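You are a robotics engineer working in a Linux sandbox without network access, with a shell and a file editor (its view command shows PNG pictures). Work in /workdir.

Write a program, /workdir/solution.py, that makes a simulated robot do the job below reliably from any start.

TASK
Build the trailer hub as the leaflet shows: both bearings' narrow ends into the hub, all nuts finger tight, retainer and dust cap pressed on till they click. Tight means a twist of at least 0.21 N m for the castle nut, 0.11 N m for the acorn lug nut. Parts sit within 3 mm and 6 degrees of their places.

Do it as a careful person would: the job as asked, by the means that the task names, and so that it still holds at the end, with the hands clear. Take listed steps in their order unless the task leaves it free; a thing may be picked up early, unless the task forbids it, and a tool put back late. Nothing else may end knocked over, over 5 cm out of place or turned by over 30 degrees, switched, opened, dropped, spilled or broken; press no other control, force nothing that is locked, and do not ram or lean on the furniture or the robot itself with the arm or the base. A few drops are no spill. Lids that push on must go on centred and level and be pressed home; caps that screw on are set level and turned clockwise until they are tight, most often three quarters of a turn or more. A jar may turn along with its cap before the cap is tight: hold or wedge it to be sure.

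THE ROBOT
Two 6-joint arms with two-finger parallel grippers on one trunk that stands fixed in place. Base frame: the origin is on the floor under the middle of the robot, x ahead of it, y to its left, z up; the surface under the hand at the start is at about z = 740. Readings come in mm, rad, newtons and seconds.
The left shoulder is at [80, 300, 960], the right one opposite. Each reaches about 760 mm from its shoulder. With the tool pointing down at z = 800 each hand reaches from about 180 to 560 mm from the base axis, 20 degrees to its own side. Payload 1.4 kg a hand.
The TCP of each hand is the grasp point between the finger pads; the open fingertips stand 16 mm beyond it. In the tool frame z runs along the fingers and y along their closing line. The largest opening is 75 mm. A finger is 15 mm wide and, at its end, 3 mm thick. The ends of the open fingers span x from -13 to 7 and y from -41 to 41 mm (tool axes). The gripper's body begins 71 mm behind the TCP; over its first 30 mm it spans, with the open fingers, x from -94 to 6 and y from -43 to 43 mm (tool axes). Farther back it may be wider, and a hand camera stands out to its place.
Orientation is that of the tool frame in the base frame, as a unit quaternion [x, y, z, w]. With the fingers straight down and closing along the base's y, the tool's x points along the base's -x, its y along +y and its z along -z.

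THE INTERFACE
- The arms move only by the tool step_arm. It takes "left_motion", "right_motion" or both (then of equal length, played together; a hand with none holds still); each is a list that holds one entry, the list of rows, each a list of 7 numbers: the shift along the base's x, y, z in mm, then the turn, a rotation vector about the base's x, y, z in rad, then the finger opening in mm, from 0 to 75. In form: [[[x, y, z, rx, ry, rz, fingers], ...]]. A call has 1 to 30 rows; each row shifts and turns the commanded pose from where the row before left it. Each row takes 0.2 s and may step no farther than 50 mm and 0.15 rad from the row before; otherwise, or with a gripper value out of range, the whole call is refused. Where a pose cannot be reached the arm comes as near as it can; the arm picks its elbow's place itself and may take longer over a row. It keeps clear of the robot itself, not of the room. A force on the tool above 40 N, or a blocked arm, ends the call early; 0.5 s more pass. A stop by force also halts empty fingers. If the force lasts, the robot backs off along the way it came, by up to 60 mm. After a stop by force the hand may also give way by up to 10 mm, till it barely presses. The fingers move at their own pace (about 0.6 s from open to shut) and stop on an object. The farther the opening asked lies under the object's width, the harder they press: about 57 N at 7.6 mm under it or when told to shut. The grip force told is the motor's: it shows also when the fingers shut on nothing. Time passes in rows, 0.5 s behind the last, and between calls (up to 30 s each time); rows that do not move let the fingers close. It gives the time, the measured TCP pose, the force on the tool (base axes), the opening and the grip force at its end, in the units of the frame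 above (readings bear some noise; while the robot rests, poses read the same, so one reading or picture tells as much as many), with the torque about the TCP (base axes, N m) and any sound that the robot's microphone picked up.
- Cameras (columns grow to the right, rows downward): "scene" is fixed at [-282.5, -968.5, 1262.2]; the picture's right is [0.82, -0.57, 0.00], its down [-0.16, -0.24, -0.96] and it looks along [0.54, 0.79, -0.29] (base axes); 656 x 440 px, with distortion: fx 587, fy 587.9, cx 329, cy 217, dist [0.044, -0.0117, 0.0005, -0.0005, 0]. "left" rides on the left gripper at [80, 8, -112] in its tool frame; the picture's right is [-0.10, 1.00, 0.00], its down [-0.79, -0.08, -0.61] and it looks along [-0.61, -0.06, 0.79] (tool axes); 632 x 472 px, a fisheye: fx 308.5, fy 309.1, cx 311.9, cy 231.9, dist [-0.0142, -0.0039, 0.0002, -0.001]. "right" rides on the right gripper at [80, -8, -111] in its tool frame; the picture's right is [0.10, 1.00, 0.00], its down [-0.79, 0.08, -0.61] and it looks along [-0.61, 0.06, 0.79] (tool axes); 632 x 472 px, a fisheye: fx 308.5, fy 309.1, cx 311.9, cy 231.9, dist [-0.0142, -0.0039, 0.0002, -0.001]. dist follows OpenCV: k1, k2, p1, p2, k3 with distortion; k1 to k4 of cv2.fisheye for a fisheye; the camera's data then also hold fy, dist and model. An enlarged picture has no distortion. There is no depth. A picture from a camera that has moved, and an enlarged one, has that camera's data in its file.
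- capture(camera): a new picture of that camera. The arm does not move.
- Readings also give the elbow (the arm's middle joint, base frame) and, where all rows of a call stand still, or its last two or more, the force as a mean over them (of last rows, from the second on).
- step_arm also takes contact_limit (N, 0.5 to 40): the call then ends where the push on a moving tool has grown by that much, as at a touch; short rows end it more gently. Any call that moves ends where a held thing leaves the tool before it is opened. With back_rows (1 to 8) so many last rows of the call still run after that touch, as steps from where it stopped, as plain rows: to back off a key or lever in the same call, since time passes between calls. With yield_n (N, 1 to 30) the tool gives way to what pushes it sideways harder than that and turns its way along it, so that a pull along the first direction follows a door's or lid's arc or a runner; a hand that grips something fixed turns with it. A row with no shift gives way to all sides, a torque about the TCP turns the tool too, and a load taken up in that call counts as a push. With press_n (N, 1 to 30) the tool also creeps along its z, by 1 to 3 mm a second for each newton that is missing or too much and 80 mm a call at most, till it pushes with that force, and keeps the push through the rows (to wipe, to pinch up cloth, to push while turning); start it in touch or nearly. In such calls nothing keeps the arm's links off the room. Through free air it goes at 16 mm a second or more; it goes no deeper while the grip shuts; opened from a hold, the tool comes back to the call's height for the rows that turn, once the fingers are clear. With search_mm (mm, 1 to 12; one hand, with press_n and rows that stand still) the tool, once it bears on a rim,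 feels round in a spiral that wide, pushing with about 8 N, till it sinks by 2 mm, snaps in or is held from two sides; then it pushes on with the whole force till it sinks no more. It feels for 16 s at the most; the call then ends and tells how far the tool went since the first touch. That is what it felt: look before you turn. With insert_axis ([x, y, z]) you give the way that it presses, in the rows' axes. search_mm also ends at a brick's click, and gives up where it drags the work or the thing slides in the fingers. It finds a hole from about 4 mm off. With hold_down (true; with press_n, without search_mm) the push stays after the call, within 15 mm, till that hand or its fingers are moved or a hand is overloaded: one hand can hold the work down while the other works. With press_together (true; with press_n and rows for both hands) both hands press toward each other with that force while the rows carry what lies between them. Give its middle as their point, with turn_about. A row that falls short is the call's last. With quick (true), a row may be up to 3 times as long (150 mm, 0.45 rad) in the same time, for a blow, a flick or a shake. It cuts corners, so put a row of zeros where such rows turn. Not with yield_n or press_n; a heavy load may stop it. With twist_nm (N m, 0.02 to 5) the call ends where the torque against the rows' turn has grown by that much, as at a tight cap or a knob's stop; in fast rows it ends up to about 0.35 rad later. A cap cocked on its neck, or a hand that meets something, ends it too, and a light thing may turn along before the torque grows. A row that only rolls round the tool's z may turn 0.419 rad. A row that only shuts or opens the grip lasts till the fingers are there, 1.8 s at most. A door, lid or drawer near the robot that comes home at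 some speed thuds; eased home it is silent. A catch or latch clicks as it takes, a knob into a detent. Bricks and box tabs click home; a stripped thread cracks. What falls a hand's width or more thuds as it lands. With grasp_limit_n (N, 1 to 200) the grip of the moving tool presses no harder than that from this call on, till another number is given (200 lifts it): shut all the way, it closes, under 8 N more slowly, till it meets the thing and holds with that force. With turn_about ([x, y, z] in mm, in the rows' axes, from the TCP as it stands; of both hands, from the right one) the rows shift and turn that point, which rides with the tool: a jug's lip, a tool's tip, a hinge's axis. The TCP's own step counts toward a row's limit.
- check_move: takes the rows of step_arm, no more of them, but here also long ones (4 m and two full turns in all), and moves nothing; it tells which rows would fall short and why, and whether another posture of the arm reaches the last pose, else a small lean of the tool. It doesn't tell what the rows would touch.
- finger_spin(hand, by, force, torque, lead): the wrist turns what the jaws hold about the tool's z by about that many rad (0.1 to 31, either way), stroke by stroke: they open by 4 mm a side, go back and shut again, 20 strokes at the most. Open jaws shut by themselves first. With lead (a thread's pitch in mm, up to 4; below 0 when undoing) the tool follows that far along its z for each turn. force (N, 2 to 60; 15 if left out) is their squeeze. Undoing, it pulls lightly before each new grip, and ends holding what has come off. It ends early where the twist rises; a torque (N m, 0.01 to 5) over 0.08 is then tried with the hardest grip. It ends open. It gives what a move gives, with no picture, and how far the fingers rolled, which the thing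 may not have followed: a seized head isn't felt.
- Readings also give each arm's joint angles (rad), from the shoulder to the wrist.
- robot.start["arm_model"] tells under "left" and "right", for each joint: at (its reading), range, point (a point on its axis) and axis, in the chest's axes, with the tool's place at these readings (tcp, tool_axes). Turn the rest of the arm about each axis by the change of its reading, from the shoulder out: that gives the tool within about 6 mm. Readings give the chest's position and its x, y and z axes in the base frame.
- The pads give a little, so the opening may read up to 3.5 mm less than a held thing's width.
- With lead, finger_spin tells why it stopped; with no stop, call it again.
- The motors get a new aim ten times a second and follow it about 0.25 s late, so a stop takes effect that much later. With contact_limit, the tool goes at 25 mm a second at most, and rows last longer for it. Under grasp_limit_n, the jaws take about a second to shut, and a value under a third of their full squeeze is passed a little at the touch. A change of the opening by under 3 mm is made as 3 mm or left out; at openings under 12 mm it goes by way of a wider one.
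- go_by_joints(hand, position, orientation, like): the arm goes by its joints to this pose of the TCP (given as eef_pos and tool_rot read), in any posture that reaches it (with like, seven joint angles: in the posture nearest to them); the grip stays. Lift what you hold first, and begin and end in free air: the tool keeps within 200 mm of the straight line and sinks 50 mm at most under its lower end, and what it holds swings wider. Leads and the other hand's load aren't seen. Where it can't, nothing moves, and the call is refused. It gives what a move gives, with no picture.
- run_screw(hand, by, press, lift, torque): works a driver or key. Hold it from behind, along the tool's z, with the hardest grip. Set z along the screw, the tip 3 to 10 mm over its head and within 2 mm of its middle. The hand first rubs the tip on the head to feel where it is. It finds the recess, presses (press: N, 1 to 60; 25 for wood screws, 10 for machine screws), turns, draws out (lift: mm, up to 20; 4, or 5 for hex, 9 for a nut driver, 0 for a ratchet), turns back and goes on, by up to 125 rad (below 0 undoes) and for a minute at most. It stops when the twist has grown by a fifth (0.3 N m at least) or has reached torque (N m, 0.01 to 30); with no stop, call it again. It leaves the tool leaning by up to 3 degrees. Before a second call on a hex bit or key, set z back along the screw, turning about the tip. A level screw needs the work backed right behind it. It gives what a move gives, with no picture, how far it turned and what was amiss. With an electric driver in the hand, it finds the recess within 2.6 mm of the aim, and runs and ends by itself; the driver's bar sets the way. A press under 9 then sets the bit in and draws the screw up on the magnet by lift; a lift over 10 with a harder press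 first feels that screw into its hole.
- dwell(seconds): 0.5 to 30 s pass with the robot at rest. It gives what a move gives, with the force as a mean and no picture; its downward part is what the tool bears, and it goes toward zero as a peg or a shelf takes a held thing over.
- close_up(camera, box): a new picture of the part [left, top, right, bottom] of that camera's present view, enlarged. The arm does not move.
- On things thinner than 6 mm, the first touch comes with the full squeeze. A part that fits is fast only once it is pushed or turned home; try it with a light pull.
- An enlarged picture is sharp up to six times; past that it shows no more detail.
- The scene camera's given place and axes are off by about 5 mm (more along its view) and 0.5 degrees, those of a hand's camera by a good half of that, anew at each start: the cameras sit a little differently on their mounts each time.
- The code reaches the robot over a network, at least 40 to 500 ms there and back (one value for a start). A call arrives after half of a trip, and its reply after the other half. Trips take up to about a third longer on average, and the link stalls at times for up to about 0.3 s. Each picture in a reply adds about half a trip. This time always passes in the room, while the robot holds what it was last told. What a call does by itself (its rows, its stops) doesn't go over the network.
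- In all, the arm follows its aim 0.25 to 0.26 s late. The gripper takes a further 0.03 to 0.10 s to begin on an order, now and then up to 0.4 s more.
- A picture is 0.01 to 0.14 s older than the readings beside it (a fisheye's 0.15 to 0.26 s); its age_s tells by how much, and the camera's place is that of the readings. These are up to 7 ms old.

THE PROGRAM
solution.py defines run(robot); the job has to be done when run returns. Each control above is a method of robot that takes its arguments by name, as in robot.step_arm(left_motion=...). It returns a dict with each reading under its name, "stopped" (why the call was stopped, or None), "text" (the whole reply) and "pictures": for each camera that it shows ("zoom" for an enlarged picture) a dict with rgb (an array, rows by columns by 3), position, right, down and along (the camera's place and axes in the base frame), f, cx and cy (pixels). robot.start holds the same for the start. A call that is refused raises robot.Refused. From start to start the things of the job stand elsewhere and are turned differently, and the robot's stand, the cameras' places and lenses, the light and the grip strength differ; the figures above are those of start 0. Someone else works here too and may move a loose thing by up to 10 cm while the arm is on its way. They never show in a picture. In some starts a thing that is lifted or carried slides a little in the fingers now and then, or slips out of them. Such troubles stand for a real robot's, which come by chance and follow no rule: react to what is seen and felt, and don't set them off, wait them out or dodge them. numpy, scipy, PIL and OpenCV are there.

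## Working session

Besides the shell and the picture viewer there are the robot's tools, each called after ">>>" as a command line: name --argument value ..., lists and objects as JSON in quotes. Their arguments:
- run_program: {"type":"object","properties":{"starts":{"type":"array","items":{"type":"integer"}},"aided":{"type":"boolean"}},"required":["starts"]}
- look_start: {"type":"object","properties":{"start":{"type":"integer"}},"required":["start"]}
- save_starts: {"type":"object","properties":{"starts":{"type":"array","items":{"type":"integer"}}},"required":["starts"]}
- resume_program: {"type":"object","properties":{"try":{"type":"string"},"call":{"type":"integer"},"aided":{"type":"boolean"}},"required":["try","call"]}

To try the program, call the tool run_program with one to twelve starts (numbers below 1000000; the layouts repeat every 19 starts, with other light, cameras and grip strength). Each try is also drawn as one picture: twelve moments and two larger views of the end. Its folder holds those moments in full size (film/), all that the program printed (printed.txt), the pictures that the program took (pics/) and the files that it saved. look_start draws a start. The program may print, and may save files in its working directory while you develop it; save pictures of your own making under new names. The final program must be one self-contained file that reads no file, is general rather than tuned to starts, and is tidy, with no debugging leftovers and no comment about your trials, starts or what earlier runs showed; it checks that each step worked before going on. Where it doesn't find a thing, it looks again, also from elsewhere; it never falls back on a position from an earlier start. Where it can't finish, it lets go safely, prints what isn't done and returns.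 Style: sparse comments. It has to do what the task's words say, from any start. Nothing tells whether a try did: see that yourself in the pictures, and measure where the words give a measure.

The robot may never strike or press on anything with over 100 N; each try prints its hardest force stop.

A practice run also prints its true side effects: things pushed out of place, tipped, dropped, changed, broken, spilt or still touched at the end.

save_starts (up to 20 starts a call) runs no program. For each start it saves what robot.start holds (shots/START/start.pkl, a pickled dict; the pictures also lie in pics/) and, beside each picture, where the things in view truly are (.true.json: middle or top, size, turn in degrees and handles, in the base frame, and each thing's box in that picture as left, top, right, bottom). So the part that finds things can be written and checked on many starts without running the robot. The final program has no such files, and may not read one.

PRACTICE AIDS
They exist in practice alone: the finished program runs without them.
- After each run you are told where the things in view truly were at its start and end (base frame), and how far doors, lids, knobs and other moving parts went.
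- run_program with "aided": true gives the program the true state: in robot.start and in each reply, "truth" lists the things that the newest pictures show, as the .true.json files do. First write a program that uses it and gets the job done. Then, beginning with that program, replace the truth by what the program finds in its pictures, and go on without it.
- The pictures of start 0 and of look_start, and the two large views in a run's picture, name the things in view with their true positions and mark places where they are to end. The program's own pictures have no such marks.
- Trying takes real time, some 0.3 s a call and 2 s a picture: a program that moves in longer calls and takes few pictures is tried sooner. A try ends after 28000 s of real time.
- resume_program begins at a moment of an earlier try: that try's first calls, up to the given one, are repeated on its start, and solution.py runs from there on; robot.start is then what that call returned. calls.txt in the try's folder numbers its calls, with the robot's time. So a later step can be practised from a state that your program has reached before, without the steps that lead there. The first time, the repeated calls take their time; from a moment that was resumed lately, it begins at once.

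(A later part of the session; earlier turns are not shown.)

```bash
cd /workdir; cat src/8_fit.py
```

```text
# ---------------------------------------------------------------- putting the parts on

class Step:
    """How a part goes on, in heights of its lower face: where it meets a rim, is let go and ends."""

    def __init__(self, kind, mouth, low, seat, lean=12, over=164.0, twist=0.0, pitch=0.0, turns=0.0, stud=None):
        self.kind, self.mouth, self.low, self.seat = kind, mouth, low, seat
        self.lean, self.over, self.twist, self.pitch, self.stud = lean, over, twist, pitch, stud
        self.thing, self.free, self.turned, self.proofs = None, 2 * np.pi * turns, 0.0, 0


def leaflet():
    return [Step(seal, 67.8, 58.5, 57.4, lean=-15), Step(inner, 130.9, 80, 67.8), Step(hub, None, 59, 57.5, over=167),
            Step(outer, 130.9, 125.8, 117.7), Step(washer, 149.3, 139, 132.2),
            Step(castle, 149.3, 141, 135, twist=0.6, pitch=1.5, turns=3.3),
            Step(retainer, 151.3, 142, 138.3, over=168), Step(cap, 132.5, 129.7, 128.5, over=168),
            *(Step(lug, 128, 119, 109.6, over=150, twist=0.25, pitch=1.27, turns=5.6, stud=stud) for stud in (1, 3, 0, 2, 4))]


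GAP = 3.0
SIXTH = np.pi / 3
HEADINGS = np.arange(36) * 10 * DEGREE
Wrench = collections.namedtuple("Wrench", "hold gape first span")


def runs(free):
    """For each of a ring of places, how many free ones follow it downward and upward."""
    twice = np.r_[free, free].astype(int)
    count = lambda row: int(np.cumprod(row[1:len(free)]).sum())
    return [(count(twice[i + len(free)::-1]), count(twice[i:])) for i in range(len(free))]


def eased(arc, stride=0.28):
    """The angles of a turn that starts and ends softly."""
    rows = np.arange(int(abs(arc) / stride) + 3)
    pace = np.minimum(rows, rows[::-1]).clip(None, 2) + 1
    return arc * np.cumsum(pace) / pace.sum()


def stud_toward(pose, way):
    """How nearly, from 0 to 1, a stud of the hub points some way; away from the shoulder it would be hard to reach."""
    return math.cos(2.5 * (bearing_of(pose.R[:, 0]) - bearing_of(way))) ** 2


class Assembly(Handling):
    def __init__(self, robot):
        super().__init__(robot)
        self.steps = leaflet()

    def base(self, step, hub_pose=None):
        """The pose, at the table's level, of the axis that a step's part goes on."""
        if step.kind is not lug and hub_pose is None:
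            return self.stand.pose
        offset = STUDS[step.stud] * [1, 1, 0] if step.kind is lug else np.zeros(3)
        return (hub_pose or self.hub.pose) @ Pose(offset - 57.5 * Z)

    def sight(self, hand, step, picture):
        """The step's axis as a picture shows it."""
        if not self.hub:
            others = self.screens(hand) + [(t.kind.shape, t.pose) for t in self.mounted]
            ray = unit(self.stand.centre - picture.pose.p)
            pose, score = locate(picture, stand, [self.stand.pose.shifted(ray * d) for d in (0, -6, 6)], 8, (8, 0.04), others)
            log('  stand', pose and pose @ (130 * Z) - self.stand.pose @ (130 * Z))  #dev
            if score < 0.3:
                raise Trouble("cannot make out the stand")
            self.sightings.append((hand, hand.read, self.stand, hand.pose.inv @ pose))
            return pose
        worn = [Placed(piece, self.hub.pose.inv @ t.pose) for t in self.mounted if t.kind in (cap, lug) for piece in t.kind.shape]
        whole, others = Kind(hub.name, HUB + worn, hub.radius, hub.height + 30 * bool(worn), grain=hub.grain), self.screens(hand)
        if not worn:
            others += [(STAND[4:5], self.stand.pose)] + [(t.kind.shape, t.pose) for t in self.mounted if t.kind in (castle, retainer)]
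        ray = unit(self.hub.centre - picture.pose.p)
        pose, score = locate(picture, whole, [self.hub.pose.shifted(ray * d) for d in (0, -5, 5)], 8, (6, 0.04), others)
        for enough, widest, margin in ((0.62, 35, 0.02), (0.47, 105, 0.08))[:1 + bool(worn)]:
            if score < enough:
                guesses = [self.hub.pose.turned(about(2, a * DEGREE)) for a in range(-widest, widest + 1, 7)]
                spun = locate(picture, whole, guesses, 12, (6, 0.04), others, tries=4)
                pose, score = spun if spun[1] > score + margin else (pose, score)
        if score < 0.4:
            raise Trouble("cannot make out the hub")
        spun = about(2, bearing_of(pose.R[:, 0]) - bearing_of(self.hub.pose.R[:, 0]))
        log('  hub', pose @ (90 * Z) - self.hub.pose @ (90 * Z), 'tilt', angle(pose.axis, Z) / DEGREE, 'spun', rotvec(spun)[2] / DEGREE, score)  #dev
        for thing in self.mounted:
            if thing.kind in (hub, lug):
                thing.pose = thing.pose.turned(spun, self.stand.pose.p)
        return self.base(step, pose)

    def view_of_work(self, hand, step):
        spots = [(self.hub.pose @ (55 * Z), 85) if self.hub else (self.stand.pose @ ((step.mouth or 70) * 0.6 * Z), 100)]
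        if hand.held:
            spots.append((hand.part @ (step.kind.middle * Z), step.kind.span + 10))
        return hand.look(*spots)

    def headings(self, hand, step, hold, heights, opening):
        """The postures, at some heights, that hold a part on its axis at each heading, and the room that each leaves."""
        base, hold = Pose(self.base(step).p), self.squared(hold)
        tools = [[base @ Pose(h * Z, about(2, heading)) @ hold.inv for h in heights] for heading in HEADINGS]
        postures = np.array([[hand.inverse(tool) for tool in column] for column in tools])
        reached, rooms = hand.ease(postures).min(1) > 0.04, np.full(len(HEADINGS), -np.inf)
        if reached.any():
            room = self.room(hand, postures[reached].reshape(-1, 6), opening, laden=False)
            rooms[reached] = room.reshape(-1, len(heights)).min(1)
        return postures, rooms

    def behind_cap(self, point, eye):
        return any(CAP[0].hides(t.pose.inv @ [point], t.pose.inv @ eye)[0] for t in self.mounted if t.kind is cap)

    def unhidden(self, pose, eye):
        """The share of a lug nut's outline that the cap leaves in view."""
        caps = [(CAP, t.pose) for t in self.mounted if t.kind is cap]
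        return len(outline_of(LUG, pose, eye, caps)[0]) / len(outline_of(LUG, pose, eye)[0])

    def approach(self, hand, step, hold, margin=0.8):
        """The best (cost, tool pose) from which to bring a part down, held so."""
        heights = step.over, (step.over + step.low) / 2, step.low
        postures, rooms = self.headings(hand, step, hold, heights, step.kind.width + 6)
        options, free = [], rooms > margin
        for q, ok, (down, up) in zip(postures, free, runs(free)):
            eye = hand.forward(q[-1]) @ hand.mount.p
            if ok and not (step.kind is lug and self.behind_cap(self.base(step) @ (129 * Z), eye)):
                tool, cost = hand.forward(q[0]), comfort(q) + 0.3 * max(0, 3 - min(down, up))
                if step.kind is hub:
                    cost += 1.5 * stud_toward(tool @ hold, tool.p - shoulder(hand.side))
                options.append((cost, tool))
        return min(options, key=lambda option: option[0]) if options else None

    def mountable(self, step, choosy):
        """A function that lists, for a thing, the left hand's grasps with which it can go on."""
        most, worst = (50, np.inf) if not choosy else (50, 2.4) if step.kind is lug else (37, np.inf)

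        @functools.lru_cache(None)
        def cost_of(lean):
            if not -50 <= lean <= most or (step.kind is hub and not 0 <= lean <= 25):
                return None
            R = tool_axes(0, lean * DEGREE)
            found = self.approach(self.left, step, Pose(max(step.kind.pinch, 7) * Z - R @ PINCH, R).inv)
            return found[0] + abs(lean - step.lean) / 16 if found and found[0] < worst else None

        def rated(grasp, thing):
            cost = cost_of(lean_of(grasp.tool.inv @ thing.pose))
            if step.kind is hub:
                cost += 1.5 * stud_toward(thing.pose, -grasp.tool.R[:, 0])
            return grasp._replace(cost=grasp.cost + cost)

        return lambda thing: [rated(grasp, thing) for grasp in self.grasps(self.left, thing, lambda lean: cost_of(lean) is not None)]

    def align(self, hand, step, height, aside=0.0, tolerance=0.9):
        """Bring the held part level and on its axis, as far over a height as the shoulder will then lower it."""
        for attempt in range(5):
            picture = self.view_of_work(hand, step)
            self.feel(hand, picture)
            part, target = hand.part, self.sight(hand, step, picture)
            target = target.shifted(aside * unit(hand.pose.R[:, 0] * [1, 1, 0]))
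            place = target @ (height * Z) - GAP * hand.drift(hand.hold.p)[:3]
            miss, tilt = part.p - place, angle(part.axis, target.axis)
            log('  align', miss, tilt / DEGREE); import devtools; devtools.compare(hand, step, target)  #dev
            if np.linalg.norm(miss[:2]) < tolerance + 0.15 * attempt and abs(miss[2]) < 2 and tilt < 1.8 * DEGREE:
                break
            if step.kind is seal and height > step.mouth and hand.width > 45:
                break  # It has sprung round on the spindle, and would fall if drawn off again.
            goal = Pose(place, swing(part.axis, target.axis) @ part.R) @ hand.hold.inv
            if np.linalg.norm(miss) > 3 or tilt > 2 * DEGREE:
                hand.line(goal, step=10)
            hand.settle(goal, hand.hold.p, rounds=3)
        return target

    @staticmethod
    def height(hand, target):
        return (target.inv @ hand.part.p)[2]

    @staticmethod
    def astray(hand, target):
        return np.linalg.norm((target.inv @ hand.part.p)[:2])

    def wriggle(self, hand, pivot, wobble):
        """Turn the held part to and fro and spiral round a point, bearing on it lightly, so that it finds its way."""
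        start = hand.pose.shifted(pivot - hand.part.p)
        phases = np.linspace(0, 1, 17)[1:]
        for extent in (0.4, 0.25, 0.12, 0.0):
            poses = [start.turned(about(2, -extent * math.sin(2 * np.pi * t)), pivot)
                     .shifted(wobble * math.sin(np.pi * t) * np.array([math.cos(12 * t), math.sin(12 * t), 0])) for t in phases]
            postures = np.array([hand.inverse(pose) for pose in poses])
            rooms = self.room(hand, np.vstack([hand.q, postures]), hand.width, laden=False)
            if hand.ease(postures).min() > -0.02 and rooms.min() > min(rooms[0], 3) - wobble - 0.5:
                break
        hand.follow(postures, rest=1, force=-4 * Z)

    def sink(self, hand, target, height, stride):
        """Lower the held part along its axis toward a height; tells how high it is then."""
        catches = 0
        for _ in range(40):
            before = self.height(hand, target)
            depth = min(stride, before - height + 1.5)
            if before < height + 0.5 or catches > 2 or self.astray(hand, target) > 9:
                break
            if stride < 5:
                hand.dip(depth, hand.hold.p)
            else:
                hand.line(Pose(target @ ((before - depth) * Z), hand.part.R) @ hand.hold.inv, step=6, rest=1)
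            log('  sink', target.inv @ hand.part.p, hand.force)  #dev
            if before - self.height(hand, target) < 0.4 * depth:
                catches += 1
                self.wriggle(hand, target @ (self.height(hand, target) * Z), 1.2 * catches)
                log('  wriggled', target.inv @ hand.part.p, hand.force)  #dev
        reached = self.height(hand, target)
        hand.relax()
        return reached

    def enter(self, hand, step):
        """Feed the held part in past its rim; where it will not go, try a little to either side."""
        depth = min(6.0, step.mouth - step.low)
        for aside in (0, -1.6, 1.6, -3, 3):
            target = self.align(hand, step, step.mouth, aside)
            hand.dip(self.height(hand, target) - step.mouth + 1, hand.hold.p)
            self.sink(hand, target, step.mouth - depth, 3.5)
            picture = self.view_of_work(hand, step)
            self.feel(hand, picture)
            target = self.sight(hand, step, picture)
            height = self.height_seen(hand.part, step.kind, target, picture)
            log('  entered', target.inv @ hand.part.p, 'height', height, 'tilt', angle(hand.part.axis, target.axis) / DEGREE); import devtools; devtools.compare(hand, step, target)  #dev
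            astray, tilt = self.astray(hand, target), angle(hand.part.axis, target.axis)
            if height + 0.4 * max(0, astray - 2.5) < step.mouth - 0.6 * depth and astray < 7 and tilt < 8 * DEGREE:
                return target
            rise, before = step.mouth + GAP + 1 - min(height, step.mouth), hand.part.p[2]
            hand.line(hand.pose.shifted(rise * Z), step=4)
            if step.twist and rise > 8 and hand.part.p[2] < before + 0.4 * rise:
                hand.relax()
                return target  # It has caught its thread.
        raise Trouble("the " + step.kind.name + " will not go on")

    @staticmethod
    def height_seen(pose, kind, target, picture, size=0.3):
        """The height of a part on an axis, by its line of sight more than by its apparent size."""
        centre, ray = target.inv @ (pose @ (kind.middle * Z)), unit(pose.p - picture.pose.p) @ target.R
        slide = -(centre[:2] @ ray[:2]) / (ray[:2] @ ray[:2] + size)
        return centre[2] + slide * ray[2] - kind.middle

    def bring_on(self, step):
        hand = self.left
        plan = self.approach(hand, step, hand.hold) or self.approach(hand, step, hand.hold, -1.5)
        if not plan:
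            raise Trouble("held badly")
        self.travel(hand, plan[1])
        if step.kind is hub:
            self.feel(hand, hand.look((hand.part @ (50 * Z), 90)))
            target = self.stand.pose
            goal = Pose(target @ (155 * Z), swing(hand.part.axis, Z) @ hand.part.R) @ hand.hold.inv
            hand.line(goal, step=8)
            hand.settle(goal, hand.hold.p, rounds=3)
        else:
            top = 151.5 if step.kind is cap else 149.3
            if step.kind is not lug and step.mouth < top - 5:
                target = self.align(hand, step, top + 3, tolerance=2.2)
                if self.sink(hand, target, step.mouth + GAP + 3, 16) > step.mouth + GAP + 8:
                    raise Trouble("caught on the spindle")
            target = self.enter(hand, step)
        if step.low < (step.mouth or 200) - 7:
            height = self.sink(hand, target, step.low, 14 if step.kind in (hub, inner) else 3.5)
            if height > step.low + (3 if step.kind is castle else 4.5) and step.kind in (hub, seal, castle, lug):
                raise Trouble("the " + step.kind.name + " has caught")

    def wrench(self, step):
        """The hold on a nut with which the hand can turn it farthest, and the heading to start from."""
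        best = None
        for (play, higher), lean in itertools.product(((15, 0), (10, 0), (9, 2.5))[:2 + (step.kind is lug)], np.arange(-10, 41, 5)):
            R, gape = tool_axes(0, lean * DEGREE), step.kind.width + play
            hold = Pose(((24 if step.kind is lug else 10.5) + higher) * Z - R @ PINCH, R).inv
            postures, rooms = self.headings(self.left, step, hold, (step.seat, step.seat + 7), gape)
            steady = postures[:, :, 2].min(1) > STEADY_ELBOW
            for usable, penalty in ((steady & (rooms > 4), 0), (steady & (rooms > 0.8), 5), (rooms > 4, 4), (rooms > 0.8, 9)):
                for i, (down, _) in enumerate(runs(usable)):
                    worth = min(down, 19) + play / 2 - abs(lean - 10) / 8 - comfort(postures[i]) - comfort(postures[i - down])
                    worth -= penalty + higher + 8 * (down < 7) + 4 * (down < 6)
                    if usable[i] and down >= 4 and (not best or worth > best[0]):
                        best = worth, Wrench(hold, gape, HEADINGS[i], min(down, 19) * 10 * DEGREE)
        if not best:
            raise Trouble("no room to turn the " + step.kind.name)
        log('  wrench', lean_of(best[1].hold), best[1].gape, best[1].first / DEGREE, best[1].span / DEGREE)  #dev
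        return best[1]

    @staticmethod
    def twist(hand, step, angles, **options):
        """Turn the fingers clockwise about a nut's axis, down its thread; tells whether they were stopped."""
        start, pivot = hand.pose, hand.part.p
        postures = [hand.inverse(start.turned(about(2, -a), pivot).shifted(-a * step.pitch / 2 / np.pi * Z)) for a in angles]
        step.turned += angles[-1]
        try:
            hand.follow(postures, force=-1.5 * Z, **options)
        except Trouble as trouble:
            if not re.search("torque|left the tool|short", str(trouble)):
                raise
            return True
        return False

    def stroke(self, hand, step, arc):
        """Turn a nut on with a light grip, briskly while it has thread to spare; tells whether it may have come tight."""
        brisk = min(arc, step.free - step.turned)
        # Ending between two flats, the jaws stand wider if the nut has stayed behind.
        pieces = [min(brisk, (brisk - 0.26) // SIXTH * SIXTH + SIXTH - 0.26)] if brisk > 0.6 else []
        if brisk < arc or not pieces:
            pieces += [0.42] * max(int((arc - sum(pieces)) / 0.42), not pieces)
        hand.opening = step.kind.width - 5.5
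        for k, piece in enumerate(pieces):
            pivot, before = hand.part.p, hand.part  #dev
            angles = eased(piece) if piece > 0.45 else [piece / 2, piece]
            stopped = self.twist(hand, step, angles, wait=0 if k else 2, rest=1, quick=True)
            log('  stroke', piece / DEGREE, (-rotvec(hand.part.R @ before.R.T)[2] / DEGREE + 30) % 360 - 30, stopped, 'w', hand.width, 'drift', hand.part.p - pivot, hand.torque(hand.part.p)[2], 'count', step.turned / DEGREE); import devtools; devtools.tell(hand, step.kind.name, above=830)  #dev
            if stopped or abs(hand.width - step.kind.width + 0.7) > 0.9 or hand.torque(hand.part.p)[2] > 0.17:
                return True
        return False

    def tighten(self, hand, step):
        """Turn a nut on, little by little, with the full grip; tells whether it withstands the step's twist."""
        hand.grip(step.kind.width - 9)
        start, pivot, narrowest = hand.pose, hand.part.p, hand.width
        for arc in (0.12, 0.24, 0.36, 0.48):
            turned = -rotvec(hand.pose.R @ start.R.T)[2]
            self.twist(hand, step, [arc - turned], rest=3)
            torque, narrowest = hand.torque(pivot)[2], min(narrowest, hand.width)
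            log('  tighten', arc, -rotvec(hand.pose.R @ start.R.T)[2], 'w', hand.width, 'torque', torque, hand.force); import devtools; devtools.tell(hand, step.kind.name, above=830)  #dev
            if not self.grasped(hand, step.kind) or (turned > 0.05 and torque < 0.13):
                break
            if torque > step.twist or (torque > 0.17 and hand.width > narrowest + 1):
                return True
        return False

    def start_thread(self, step):
        """Give a nut that has just been put on as much of a turn as there is room for."""
        hand = self.left
        hand.hold, step.turned = self.squared(hand.hold), 0.0
        free = self.headings(hand, step, hand.hold, (step.low,), step.kind.width + 8)[1] > 0.8
        room = runs(free)[round(bearing_of(hand.part.R[:, 0]) / DEGREE / 10) % 36][0]
        if room > 2 and abs(lean_of(hand.hold)) < 30:
            self.twist(hand, step, np.arange(1, min(room - 2, 12) + 1) * 8 * DEGREE, rest=1, twist_nm=0.2)

    def turn_back(self, nut, wrench, goal):
        """Swing the open fingers back round a nut; where it is cramped, slowly and keeping off the cap."""
        hand, cramped = self.left, nut.kind is lug and wrench.span < 3
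        felt, across = hand.pose @ wrench.hold, hand.pose.R[:, 1]
        arc = (bearing_of((goal @ wrench.hold).R[:, 0]) - bearing_of(felt.R[:, 0]) + 0.6) % (2 * np.pi) - 0.6
        astray = across * np.clip(across @ (felt.p - nut.pose.p), -5, 5) / max(arc, 0.3)
        wide = unit((nut.pose.p - self.stand.pose.p) * [1, 1, 0]) * ((wrench.gape - nut.kind.width) / 2 - 4) if cramped else 0
        poses = [goal.turned(about(2, -left), nut.pose.p).shifted(astray * left + wide * np.clip(4 * left, 0, 1))
                 for left in arc - (np.r_[0, eased(arc, 0.15)] if cramped else eased(arc))]
        hand.follow([hand.inverse(pose) for pose in poses], wait=2, quick=True)

    def regrip(self, nut, wrench, near, look):
        """Bring the open fingers round a nut's flats, as far back as they may go; tells by how much they fall short."""
        hand, slack = self.left, np.clip(SIXTH - wrench.span + 0.42, 0.1, 0.55)
        hand.opening = wrench.gape
        if hand.adrift:
            hand.grip(wrench.gape)
            hand.anchor()

        def goal(short):
            return Pose(nut.pose.p, about(2, wrench.first - max(-0.1, short))) @ wrench.hold.inv

        short = (wrench.first - bearing_of(nut.pose.R[:, 0]) + slack) % SIXTH - slack
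        if near:
            self.turn_back(nut, wrench, goal(short))
        else:
            self.travel(hand, max((goal(short).shifted(h * Z) for h in (20, 13, 6)), key=lambda pose: hand.ease(hand.inverse(pose)) > 0))
        for attempt in range(5):
            if look and not self.behind_cap(nut.centre + 8 * Z, hand.eye.p):
                try:
                    seen = self.see(hand, nut, 8)
                except Missing:
                    break
                nut.pose = Pose(seen.p, about(2, bearing_of(seen.R[:, 0])))
                short += wrapped(6 * (wrench.first - bearing_of(seen.R[:, 0]) - short)) / 6
                short += SIXTH * (short < -slack - 0.1) - SIXTH * (short > wrench.span - 0.1)
            miss = (hand.pose @ wrench.hold).inv @ goal(short) @ wrench.hold
            turned, room = abs(bearing_of(miss.R[:, 0])), 2.8 + attempt / 2
            log('  regrip', miss.p, bearing_of(miss.R[:, 0]) / DEGREE, 'look' * bool(look), 'short', short / DEGREE)  #dev
            if (abs(miss.p + 0.3 * Z) < (room, min(room, (wrench.gape - nut.kind.width) / 2 - 1.5), room - 0.5)).all() and turned < 0.15:
                hand.hold = hand.pose.inv @ Pose(nut.pose.p, (hand.pose @ wrench.hold).R)
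                return max(-0.1, short)
            if np.linalg.norm(miss.p[:2]) > 16:
                break
            look = np.linalg.norm(miss.p) > 8 or turned > 0.3
            if look or turned > 0.12:
                hand.line(goal(short), step=8)
            hand.settle(goal(short), weights=(0.6, 0.6, 0.6), rounds=2)
        raise Trouble("cannot get a grip on the " + nut.kind.name)

    def screw(self, step, nut):
        """Run a nut down, stroke by stroke, till it withstands the step's twist."""
        hand, wrench, stiff = self.left, self.wrench(step), step.turned >= step.free
        for count in range(60):
            short, before = self.regrip(nut, wrench, count > 0, stiff or count % 3 == 0), step.turned
            if stiff and self.tighten(hand, step):
                hand.grip(wrench.gape)
                return self.withdraw(hand, 30)
            stiff = hand.torque(nut.pose.p)[2] > 0.17 if stiff else self.stroke(hand, step, wrench.span - short)
            sunk = (step.turned - before) * step.pitch / 2 / np.pi
            nut.pose = Pose(nut.pose.p - sunk * Z, about(2, bearing_of(hand.part.R[:, 0])))
            if step.turned > step.free + 8 * np.pi:
                break
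        step.turned = step.free
        raise Trouble("the " + nut.kind.name + " does not come tight")

    def catches(self):
        return [step for step in self.steps if step.thing and step.kind in (retainer, cap)]

    def clicked(self):
        """Whether one more click has been heard than the mounted parts account for."""
        return self.left.clicks > len(self.catches())

    def press_home(self, step):
        """Press on a part with the fingertips: on the seal lightly, on the others till they click."""
        hand, kind, top = self.left, step.kind, step.seat + step.kind.height
        tip, leans = np.array([-3 if kind is seal else 2, 0, 16.0]), (-15, -25) if kind is seal else (0, 10, 20, 30)
        way = Step(kind, None, top + 3, 0, over=max(top + 20, step.over))
        options = [self.approach(hand, way, Pose(-R @ tip, R).inv) for R in (tool_axes(0, lean * DEGREE) for lean in leans)]
        if not any(options):
            raise Trouble("no room to press the " + kind.name)
        tool = min(((plan[0] + 0.5 * k, plan[1]) for k, plan in enumerate(options) if plan), key=lambda plan: plan[0])[1]
        hand.opening = {seal: 41.0, retainer: 25.0, cap: 13.0}[kind]
        self.travel(hand, tool)
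        if way.over > top + 24:
            hand.line(tool.shifted((top + 24 - way.over) * Z), step=12)
        spot = self.sight(hand, step, self.view_of_work(hand, step)) @ (top * Z)
        for attempt in range(3):
            goal = Pose(spot - (6 + attempt) * hand.drift(tip)[:3] - tool.R @ tip, tool.R)
            if attempt:
                hand.line(hand.pose.shifted(10 * Z))
            hand.line(goal, step=8)
            hand.settle(goal, tip, rounds=3)
            self.touch_down(hand, tip, 12)
            if np.linalg.norm((hand.pose @ tip - spot)[:2]) < 2.5 + attempt / 2:
                break
        with contextlib.suppress(Trouble):
            for force in (10, 18) if kind is seal else (10, 18, 25, 31, 37, 43, 49):
                if not self.clicked():
                    hand.push(force, tip)
                log('  push', force, hand.pose @ tip - spot, hand.force, hand.clicks)  #dev
        hand.relax()
        self.withdraw(hand, 25)
```

>>> run_program --starts '[200,201,202,203,204,205,206,207,208,209,210,211]' --aided false

```text
start 200: the program ran to its end; ended at 1924 s after 1064 calls; force stops 0; side effects: none; picture: runs/063_start200/film.png
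truly, at the start (base frame, mm): hub grease seal middle [312.0, 413.0, 745.0], turned 89.0 degrees; tapered hub bearing middle [356.0, 343.0, 747.0], turned 110.0 degrees; alloy wheel hub middle [498.0, 435.0, 777.0], turned 6.0 degrees; tapered hub bearing middle [350.0, -80.0, 757.0], turned -90.0 degrees; spindle washer middle [435.0, -90.0, 759.0], turned -90.0 degrees; castle nut middle [299.0, 211.0, 748.0], turned 3.0 degrees; nut retainer middle [296.0, 81.0, 754.0], turned -103.0 degrees; hub dust cap middle [315.0, 576.0, 758.0], turned -67.0 degrees; acorn lug nut middle [275.0, 9.0, 750.0], turned -120.0 degrees; acorn lug nut middle [346.0, 178.0, 750.0], turned -141.0 degrees; acorn lug nut middle [539.0, -130.0, 759.0], turned -94.0 degrees; acorn lug nut middle [249.0, -60.0, 750.0], turned 107.0 degrees; acorn lug nut middle [574.0, 66.0, 750.0], turned 29.0 degrees; hub parts board middle [425.0, -5.0, 749.0], turned -90.0 degrees; leaflet middle [736.0, 155.0, 873.0], turned -97.0 degrees
truly, at the end (base frame, mm): alloy wheel hub middle [450.0, 249.0, 834.0], turned -58.0 degrees; hub dust cap middle [450.0, 250.0, 885.0], turned -136.0 degrees; acorn lug nut middle [393.0, 254.0, 866.0], turned 151.0 degrees; acorn lug nut middle [428.0, 197.0, 866.0], turned 61.0 degrees; acorn lug nut middle [436.0, 306.0, 866.0], turned -10.0 degrees; acorn lug nut middle [498.0, 280.0, 866.0], turned 11.0 degrees; acorn lug nut middle [493.0, 213.0, 866.0], turned 110.0 degrees

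start 201: the program ran to its end; ended at 2433 s after 1192 calls; force stops 0; side effects: none; picture: runs/063_start201/film.png
truly, at the start (base frame, mm): hub grease seal middle [613.0, -236.0, 745.0], turned 36.0 degrees; tapered hub bearing middle [300.0, -258.0, 752.0], turned -161.0 degrees; alloy wheel hub middle [465.0, 352.0, 777.0], turned 40.0 degrees; tapered hub bearing middle [355.0, -185.0, 757.0], turned -90.0 degrees; spindle washer middle [439.0, -195.0, 759.0], turned -90.0 degrees; castle nut middle [340.0, 193.0, 748.0], turned -133.0 degrees; nut retainer middle [489.0, -54.0, 757.0], turned 0.0 degrees; hub dust cap middle [264.0, 411.0, 758.0], turned 23.0 degrees; acorn lug nut middle [284.0, 92.0, 750.0], turned -112.0 degrees; acorn lug nut middle [359.0, -96.0, 760.0], turned 63.0 degrees; acorn lug nut middle [586.0, 182.0, 750.0], turned -10.0 degrees; acorn lug nut middle [292.0, -5.0, 753.0], turned -124.0 degrees; acorn lug nut middle [376.0, 66.0, 750.0], turned 39.0 degrees; hub parts board middle [430.0, -110.0, 749.0], turned -90.0 degrees; leaflet middle [719.0, 46.0, 873.0], turned -88.0 degrees
truly, at the end (base frame, mm): alloy wheel hub middle [452.0, 150.0, 834.0], turned -6.0 degrees; hub dust cap middle [451.0, 150.0, 885.0], turned -66.0 degrees; acorn lug nut middle [399.0, 174.0, 866.0], turned 7.0 degrees; acorn lug nut middle [479.0, 101.0, 866.0], turned 148.0 degrees; acorn lug nut middle [457.0, 207.0, 866.0], turned -72.0 degrees; acorn lug nut middle [412.0, 108.0, 866.0], turned 126.0 degrees; acorn lug nut middle [507.0, 162.0, 866.0], turned -132.0 degrees
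1827 s, lug nut: the arm fell short

start 202: the program ran to its end; ended at 2263 s after 1059 calls; force stops 0; side effects: none; picture: runs/063_start202/film.png
truly, at the start (base frame, mm): hub grease seal middle [327.0, -33.0, 745.0], turned 176.0 degrees; tapered hub bearing middle [437.0, 161.0, 756.0], turned 7.0 degrees; alloy wheel hub middle [521.0, 452.0, 777.0], turned -180.0 degrees; tapered hub bearing middle [441.0, -176.0, 757.0], turned -82.0 degrees; spindle washer middle [527.0, -175.0, 759.0], turned -82.0 degrees; castle nut middle [510.0, 340.0, 748.0], turned -118.0 degrees; nut retainer middle [345.0, 163.0, 747.0], turned -42.0 degrees; hub dust cap middle [340.0, 251.0, 758.0], turned 121.0 degrees; acorn lug nut middle [595.0, -62.0, 760.0], turned -146.0 degrees; acorn lug nut middle [444.0, -112.0, 760.0], turned 173.0 degrees; acorn lug nut middle [552.0, 56.0, 756.0], turned 8.0 degrees; acorn lug nut middle [503.0, 138.0, 760.0], turned -119.0 degrees; acorn lug nut middle [558.0, 202.0, 759.0], turned -65.0 degrees; hub parts board middle [506.0, -92.0, 749.0], turned -82.0 degrees; leaflet middle [782.0, 93.0, 873.0], turned -96.0 degrees
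truly, at the end (base frame, mm): alloy wheel hub middle [499.0, 200.0, 834.0], turned 160.0 degrees; hub dust cap middle [500.0, 200.0, 885.0], turned 126.0 degrees; acorn lug nut middle [484.0, 255.0, 866.0], turned 24.0 degrees; acorn lug nut middle [481.0, 146.0, 866.0], turned 148.0 degrees; acorn lug nut middle [545.0, 165.0, 866.0], turned -125.0 degrees; acorn lug nut middle [443.0, 202.0, 866.0], turned 129.0 degrees; acorn lug nut middle [547.0, 232.0, 866.0], turned 13.0 degrees

start 203: the program ran to its end; ended at 2200 s after 1235 calls; force stops 0; side effects: none; picture: runs/063_start203/film.png
truly, at the start (base frame, mm): hub grease seal middle [319.0, -98.0, 755.0], turned 77.0 degrees; tapered hub bearing middle [319.0, 70.0, 747.0], turned 19.0 degrees; alloy wheel hub middle [444.0, 377.0, 777.0], turned -81.0 degrees; tapered hub bearing middle [350.0, -230.0, 757.0], turned -90.0 degrees; spindle washer middle [435.0, -240.0, 759.0], turned -90.0 degrees; castle nut middle [252.0, -121.0, 748.0], turned 132.0 degrees; nut retainer middle [584.0, -333.0, 747.0], turned -139.0 degrees; hub dust cap middle [268.0, 250.0, 758.0], turned -173.0 degrees; acorn lug nut middle [253.0, -204.0, 750.0], turned -37.0 degrees; acorn lug nut middle [478.0, 156.0, 760.0], turned -151.0 degrees; acorn lug nut middle [284.0, -8.0, 750.0], turned 124.0 degrees; acorn lug nut middle [567.0, -44.0, 750.0], turned 93.0 degrees; acorn lug nut middle [575.0, -109.0, 750.0], turned -152.0 degrees; hub parts board middle [425.0, -155.0, 749.0], turned -90.0 degrees; leaflet middle [756.0, 85.0, 873.0], turned -79.0 degrees
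truly, at the end (base frame, mm): alloy wheel hub middle [449.0, 99.0, 834.0], turned -75.0 degrees; hub dust cap middle [449.0, 100.0, 885.0], turned -144.0 degrees; acorn lug nut middle [413.0, 56.0, 866.0], turned -122.0 degrees; acorn lug nut middle [452.0, 157.0, 866.0], turned 89.0 degrees; acorn lug nut middle [396.0, 121.0, 866.0], turned 130.0 degrees; acorn lug nut middle [480.0, 52.0, 866.0], turned 124.0 degrees; acorn lug nut middle [504.0, 115.0, 866.0], turned 52.0 degrees
227 s, grease seal: something is in the fingers' way
265 s, grease seal: something is in the fingers' way
2086 s, lug nut: cannot get a grip on the lug nut
2110 s, lug nut: cannot get a grip on the lug nut

start 204: the program ran to its end; ended at 2307 s after 1178 calls; force stops 0; side effects: none; picture: runs/063_start204/film.png
truly, at the start (base frame, mm): hub grease seal middle [584.0, -35.0, 745.0], turned 173.0 degrees; tapered hub bearing middle [304.0, 184.0, 747.0], turned -179.0 degrees; alloy wheel hub middle [506.0, 394.0, 777.0], turned 158.0 degrees; tapered hub bearing middle [350.0, -180.0, 757.0], turned -90.0 degrees; spindle washer middle [435.0, -190.0, 759.0], turned -90.0 degrees; castle nut middle [487.0, -283.0, 748.0], turned 48.0 degrees; nut retainer middle [270.0, 80.0, 747.0], turned -151.0 degrees; hub dust cap middle [326.0, 287.0, 758.0], turned 91.0 degrees; acorn lug nut middle [532.0, 134.0, 750.0], turned 79.0 degrees; acorn lug nut middle [569.0, 138.0, 750.0], turned -11.0 degrees; acorn lug nut middle [452.0, -46.0, 760.0], turned 85.0 degrees; acorn lug nut middle [371.0, 46.0, 750.0], turned -158.0 degrees; acorn lug nut middle [244.0, -203.0, 750.0], turned 114.0 degrees; hub parts board middle [425.0, -105.0, 749.0],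 turned -90.0 degrees; leaflet middle [761.0, 214.0, 873.0], turned -90.0 degrees
truly, at the end (base frame, mm): alloy wheel hub middle [450.0, 151.0, 834.0], turned 141.0 degrees; hub dust cap middle [450.0, 150.0, 885.0], turned 73.0 degrees; acorn lug nut middle [414.0, 106.0, 866.0], turned -176.0 degrees; acorn lug nut middle [454.0, 207.0, 866.0], turned -32.0 degrees; acorn lug nut middle [481.0, 102.0, 866.0], turned 140.0 degrees; acorn lug nut middle [506.0, 165.0, 866.0], turned -7.0 degrees; acorn lug nut middle [397.0, 171.0, 866.0], turned 152.0 degrees
352 s, inner bearing: the arm fell short
1531 s, lug nut: stopped in row 7 (left hand): the held thing left the tool
1825 s, lug nut: stopped in row 16 (left hand): the held thing left the tool

start 205: the program ran to its end; ended at 2444 s after 1174 calls; force stops 0; side effects: none; picture: runs/063_start205/film.png
truly, at the start (base frame, mm): hub grease seal middle [581.0, 124.0, 745.0], turned 61.0 degrees; tapered hub bearing middle [312.0, -44.0, 757.0], turned -123.0 degrees; alloy wheel hub middle [485.0, 357.0, 777.0], turned 80.0 degrees; tapered hub bearing middle [350.0, -230.0, 757.0], turned -90.0 degrees; spindle washer middle [435.0, -240.0, 759.0], turned -90.0 degrees; castle nut middle [512.0, 18.0, 753.0], turned 31.0 degrees; nut retainer middle [336.0, -164.0, 757.0], turned 32.0 degrees; hub dust cap middle [309.0, 224.0, 758.0], turned -109.0 degrees; acorn lug nut middle [380.0, 3.0, 750.0], turned 107.0 degrees; acorn lug nut middle [332.0, 88.0, 750.0], turned -55.0 degrees; acorn lug nut middle [584.0, -24.0, 750.0], turned -167.0 degrees; acorn lug nut middle [467.0, -322.0, 750.0], turned -138.0 degrees; acorn lug nut middle [278.0, -225.0, 750.0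], turned 120.0 degrees; hub parts board middle [425.0, -155.0, 749.0], turned -90.0 degrees; leaflet middle [767.0, 77.0, 873.0], turned -80.0 degrees
truly, at the end (base frame, mm): alloy wheel hub middle [449.0, 101.0, 834.0], turned 74.0 degrees; hub dust cap middle [449.0, 101.0, 885.0], turned -143.0 degrees; acorn lug nut middle [503.0, 120.0, 866.0], turned -1.0 degrees; acorn lug nut middle [447.0, 158.0, 866.0], turned -1.0 degrees; acorn lug nut middle [394.0, 117.0, 866.0], turned 139.0 degrees; acorn lug nut middle [484.0, 55.0, 866.0], turned 24.0 degrees; acorn lug nut middle [417.0, 53.0, 866.0], turned 155.0 degrees
2226 s, lug nut: cannot make out the lug nut

start 206: the program ran to its end; ended at 2907 s after 1433 calls; force stops 0; side effects: none; picture: runs/063_start206/film.png
truly, at the start (base frame, mm): hub grease seal middle [351.0, -28.0, 754.0], turned -163.0 degrees; tapered hub bearing middle [329.0, -135.0, 747.0], turned 85.0 degrees; alloy wheel hub middle [389.0, 182.0, 777.0], turned -123.0 degrees; tapered hub bearing middle [400.0, -180.0, 757.0], turned -90.0 degrees; spindle washer middle [485.0, -190.0, 759.0], turned -90.0 degrees; castle nut middle [483.0, -272.0, 748.0], turned 169.0 degrees; nut retainer middle [553.0, -214.0, 757.0], turned -93.0 degrees; hub dust cap middle [514.0, 337.0, 758.0], turned 164.0 degrees; acorn lug nut middle [638.0, 32.0, 750.0], turned 22.0 degrees; acorn lug nut middle [621.0, -160.0, 750.0], turned 91.0 degrees; acorn lug nut middle [519.0, -52.0, 760.0], turned -65.0 degrees; acorn lug nut middle [442.0, -100.0, 760.0], turned -54.0 degrees; acorn lug nut middle [408.0, 11.0, 760.0], turned -80.0 degrees; hub parts board middle [475.0, -105.0, 749.0], turned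 -90.0 degrees; leaflet middle [781.0, 81.0, 873.0], turned -89.0 degrees
truly, at the end (base frame, mm): alloy wheel hub middle [500.0, 150.0, 834.0], turned -159.0 degrees; hub dust cap middle [500.0, 150.0, 885.0], turned 133.0 degrees; acorn lug nut middle [452.0, 181.0, 866.0], turned -3.0 degrees; acorn lug nut middle [521.0, 97.0, 866.0], turned 135.0 degrees; acorn lug nut middle [456.0, 114.0, 866.0], turned 133.0 degrees; acorn lug nut middle [557.0, 153.0, 866.0], turned -27.0 degrees; acorn lug nut middle [515.0, 205.0, 866.0], turned 3.0 degrees
1356 s, lug nut: the arm fell short
2561 s, lug nut: cannot get a grip on the lug nut

start 207: the program ran to its end; ended at 2222 s after 1227 calls; force stops 1, the hardest at 41 N; side effects: none; picture: runs/063_start207/film.png
truly, at the start (base frame, mm): hub grease seal middle [307.0, -19.0, 745.0], turned -37.0 degrees; tapered hub bearing middle [562.0, 115.0, 753.0], turned 150.0 degrees; alloy wheel hub middle [398.0, 406.0, 777.0], turned 104.0 degrees; tapered hub bearing middle [417.0, -163.0, 757.0], turned -91.0 degrees; spindle washer middle [502.0, -175.0, 759.0], turned -91.0 degrees; castle nut middle [585.0, 313.0, 748.0], turned -121.0 degrees; nut retainer middle [344.0, 128.0, 747.0], turned 96.0 degrees; hub dust cap middle [360.0, 237.0, 758.0], turned -31.0 degrees; acorn lug nut middle [555.0, -91.0, 760.0], turned -167.0 degrees; acorn lug nut middle [569.0, 192.0, 755.0], turned 85.0 degrees; acorn lug nut middle [618.0, 239.0, 750.0], turned -24.0 degrees; acorn lug nut middle [348.0, -99.0, 750.0], turned -97.0 degrees; acorn lug nut middle [539.0, -23.0, 760.0], turned 76.0 degrees; hub parts board middle [494.0, -90.0, 749.0], turned -91.0 degrees; leaflet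 middle [818.0, 177.0, 873.0], turned -82.0 degrees
truly, at the end (base frame, mm): alloy wheel hub middle [501.0, 200.0, 834.0], turned 81.0 degrees; hub dust cap middle [501.0, 200.0, 885.0], turned 44.0 degrees; acorn lug nut middle [444.0, 208.0, 866.0], turned 137.0 degrees; acorn lug nut middle [475.0, 149.0, 866.0], turned -78.0 degrees; acorn lug nut middle [491.0, 256.0, 866.0], turned -11.0 degrees; acorn lug nut middle [551.0, 226.0, 866.0], turned 4.0 degrees; acorn lug nut middle [541.0, 159.0, 866.0], turned 139.0 degrees
2079 s, lug nut: cannot get a grip on the lug nut

start 208: the program ran to its end; ended at 1989 s after 1134 calls; force stops 0; side effects: none; picture: runs/063_start208/film.png
truly, at the start (base frame, mm): hub grease seal middle [567.0, 224.0, 745.0], turned 26.0 degrees; tapered hub bearing middle [342.0, 278.0, 747.0], turned 176.0 degrees; alloy wheel hub middle [435.0, 508.0, 777.0], turned 34.0 degrees; tapered hub bearing middle [351.0, -50.0, 757.0], turned -90.0 degrees; spindle washer middle [436.0, -61.0, 759.0], turned -90.0 degrees; castle nut middle [551.0, 147.0, 755.0], turned -19.0 degrees; nut retainer middle [296.0, -170.0, 747.0], turned 107.0 degrees; hub dust cap middle [275.0, 425.0, 758.0], turned 121.0 degrees; acorn lug nut middle [270.0, -52.0, 750.0], turned 167.0 degrees; acorn lug nut middle [608.0, -100.0, 750.0], turned -129.0 degrees; acorn lug nut middle [425.0, -183.0, 750.0], turned 79.0 degrees; acorn lug nut middle [257.0, 70.0, 750.0], turned -54.0 degrees; acorn lug nut middle [452.0, 14.0, 760.0], turned 134.0 degrees; hub parts board middle [426.0, 24.0, 749.0], turned -90.0 degrees; leaflet middle [731.0, 217.0, 873.0], turned -87.0 degrees
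truly, at the end (base frame, mm): alloy wheel hub middle [451.0, 250.0, 834.0], turned 5.0 degrees; hub dust cap middle [450.0, 250.0, 885.0], turned 65.0 degrees; acorn lug nut middle [445.0, 307.0, 866.0], turned -5.0 degrees; acorn lug nut middle [488.0, 207.0, 866.0], turned 51.0 degrees; acorn lug nut middle [394.0, 263.0, 866.0], turned 27.0 degrees; acorn lug nut middle [503.0, 272.0, 866.0], turned 2.0 degrees; acorn lug nut middle [421.0, 201.0, 866.0], turned -141.0 degrees
491 s, castle nut: cannot make out the castle nut
980 s, lug nut: cannot make out the lug nut
1768 s, lug nut: stopped in row 6 (left hand): the held thing left the tool

start 209: the program ran to its end; ended at 2416 s after 1269 calls; force stops 0; side effects: none; picture: runs/063_start209/film.png
truly, at the start (base frame, mm): hub grease seal middle [276.0, -129.0, 745.0], turned -108.0 degrees; tapered hub bearing middle [454.0, -177.0, 757.0], turned -34.0 degrees; alloy wheel hub middle [389.0, 363.0, 777.0], turned 4.0 degrees; tapered hub bearing middle [350.0, -230.0, 757.0], turned -90.0 degrees; spindle washer middle [435.0, -240.0, 759.0], turned -90.0 degrees; castle nut middle [515.0, 171.0, 754.0], turned -21.0 degrees; nut retainer middle [519.0, 88.0, 754.0], turned 88.0 degrees; hub dust cap middle [280.0, 187.0, 758.0], turned -99.0 degrees; acorn lug nut middle [585.0, -192.0, 750.0], turned -145.0 degrees; acorn lug nut middle [582.0, -135.0, 750.0], turned 133.0 degrees; acorn lug nut middle [406.0, -10.0, 752.0], turned 123.0 degrees; acorn lug nut middle [369.0, -117.0, 760.0], turned 5.0 degrees; acorn lug nut middle [488.0, -303.0, 750.0], turned 100.0 degrees; hub parts board middle [425.0, -155.0, 749.0], turned -90.0 degrees; leaflet middle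 [753.0, 110.0, 873.0], turned -104.0 degrees
truly, at the end (base frame, mm): alloy wheel hub middle [451.0, 100.0, 834.0], turned -4.0 degrees; hub dust cap middle [450.0, 100.0, 885.0], turned -97.0 degrees; acorn lug nut middle [397.0, 121.0, 866.0], turned -163.0 degrees; acorn lug nut middle [505.0, 113.0, 866.0], turned -21.0 degrees; acorn lug nut middle [413.0, 56.0, 866.0], turned 129.0 degrees; acorn lug nut middle [454.0, 157.0, 866.0], turned 39.0 degrees; acorn lug nut middle [480.0, 51.0, 866.0], turned 129.0 degrees
429 s, hub: cannot find the castle nut

start 210: the program ran to its end; ended at 2522 s after 1429 calls; force stops 0; side effects: none; picture: runs/063_start210/film.png
truly, at the start (base frame, mm): hub grease seal middle [620.0, -264.0, 751.0], turned -6.0 degrees; tapered hub bearing middle [619.0, 162.0, 747.0], turned -76.0 degrees; alloy wheel hub middle [520.0, 395.0, 777.0], turned 10.0 degrees; tapered hub bearing middle [428.0, -222.0, 757.0], turned -80.0 degrees; spindle washer middle [514.0, -218.0, 759.0], turned -80.0 degrees; castle nut middle [396.0, 245.0, 748.0], turned -160.0 degrees; nut retainer middle [336.0, 168.0, 747.0], turned -77.0 degrees; hub dust cap middle [359.0, 431.0, 758.0], turned -142.0 degrees; acorn lug nut middle [609.0, 16.0, 750.0], turned -82.0 degrees; acorn lug nut middle [299.0, -101.0, 750.0], turned -171.0 degrees; acorn lug nut middle [428.0, 178.0, 750.0], turned 2.0 degrees; acorn lug nut middle [335.0, 65.0, 750.0], turned 42.0 degrees; acorn lug nut middle [649.0, -147.0, 750.0], turned 145.0 degrees; hub parts board middle [490.0, -136.0, 749.0], turned -80.0 degrees; leaflet middle [787.0, 252.0, 873.0], turned -89.0 degrees
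truly, at the end (base frame, mm): alloy wheel hub middle [500.0, 150.0, 834.0], turned -5.0 degrees; hub dust cap middle [500.0, 150.0, 885.0], turned -165.0 degrees; acorn lug nut middle [555.0, 163.0, 866.0], turned 17.0 degrees; acorn lug nut middle [462.0, 107.0, 866.0], turned 136.0 degrees; acorn lug nut middle [504.0, 207.0, 866.0], turned -129.0 degrees; acorn lug nut middle [447.0, 172.0, 866.0], turned 100.0 degrees; acorn lug nut middle [529.0, 101.0, 866.0], turned -138.0 degrees
253 s, grease seal: cannot find the grease seal
286 s, grease seal: cannot find the grease seal
328 s, grease seal: stopped in row 6 (left hand): the held thing left the tool
366 s, grease seal: cannot find the grease seal
564 s, hub: cannot find the lug nut
789 s, washer: missed the washer
1150 s, lug nut: cannot find the lug nut

start 211: the program ran to its end; ended at 2079 s after 1038 calls; force stops 0; side effects: none; picture: runs/063_start211/film.png
truly, at the start (base frame, mm): hub grease seal middle [244.0, 370.0, 745.0], turned -85.0 degrees; tapered hub bearing middle [337.0, -32.0, 757.0], turned -138.0 degrees; alloy wheel hub middle [392.0, 498.0, 777.0], turned 173.0 degrees; tapered hub bearing middle [266.0, -113.0, 757.0], turned -94.0 degrees; spindle washer middle [350.0, -130.0, 759.0], turned -94.0 degrees; castle nut middle [294.0, 305.0, 748.0], turned 57.0 degrees; nut retainer middle [568.0, -88.0, 747.0], turned 147.0 degrees; hub dust cap middle [252.0, 497.0, 758.0], turned 118.0 degrees; acorn lug nut middle [307.0, 225.0, 750.0], turned 170.0 degrees; acorn lug nut middle [437.0, -206.0, 750.0], turned 149.0 degrees; acorn lug nut middle [486.0, -3.0, 750.0], turned -9.0 degrees; acorn lug nut middle [235.0, 125.0, 750.0], turned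 -42.0 degrees; acorn lug nut middle [533.0, 172.0, 750.0], turned 120.0 degrees; hub parts board middle [347.0, -44.0, 749.0], turned -94.0 degrees; leaflet middle [707.0, 279.0, 873.0], turned -93.0 degrees
truly, at the end (base frame, mm): alloy wheel hub middle [398.0, 250.0, 834.0], turned 159.0 degrees; hub dust cap middle [399.0, 250.0, 885.0], turned 36.0 degrees; acorn lug nut middle [384.0, 305.0, 866.0], turned 35.0 degrees; acorn lug nut middle [379.0, 197.0, 866.0], turned -178.0 degrees; acorn lug nut middle [444.0, 214.0, 866.0], turned 50.0 degrees; acorn lug nut middle [447.0, 282.0, 866.0], turned -1.0 degrees; acorn lug nut middle [342.0, 253.0, 866.0], turned 149.0 degrees
```

```bash
cd /workdir; cp solution.py bak/solution_063.py; ls runs/063_start200; ls runs/063_start200/film; for s in 200 201 202 203 204 205 206 207 208 209 210 211; do echo "$s: $(wc -l < runs/063_start$s/printed.txt) printed; snaps $(grep -c -i snap runs/063_start$s/calls.txt)"; done; tail -5 runs/063_start200/calls.txt | cut -c1-300
```

```text
calls.txt
film
film.png
pics
printed.txt
solution.py
00_0s.png
01_55s.png
02_116s.png
03_172s.png
04_286s.png
05_445s.png
06_688s.png
07_895s.png
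08_1103s.png
09_1294s.png
10_1596s.png
11_1924s.png
200: 0 printed; snaps 0
201: 1 printed; snaps 0
202: 0 printed; snaps 0
203: 4 printed; snaps 0
204: 3 printed; snaps 0
205: 1 printed; snaps 0
206: 2 printed; snaps 0
207: 1 printed; snaps 0
208: 3 printed; snaps 0
209: 1 printed; snaps 0
210: 7 printed; snaps 0
211: 0 printed; snaps 0
1060 1913.4 s step_arm
1061 1915.2 s step_arm
1062 1916.8 s step_arm
1063 1916.9 s capture
1064 1923.9 s step_arm
```

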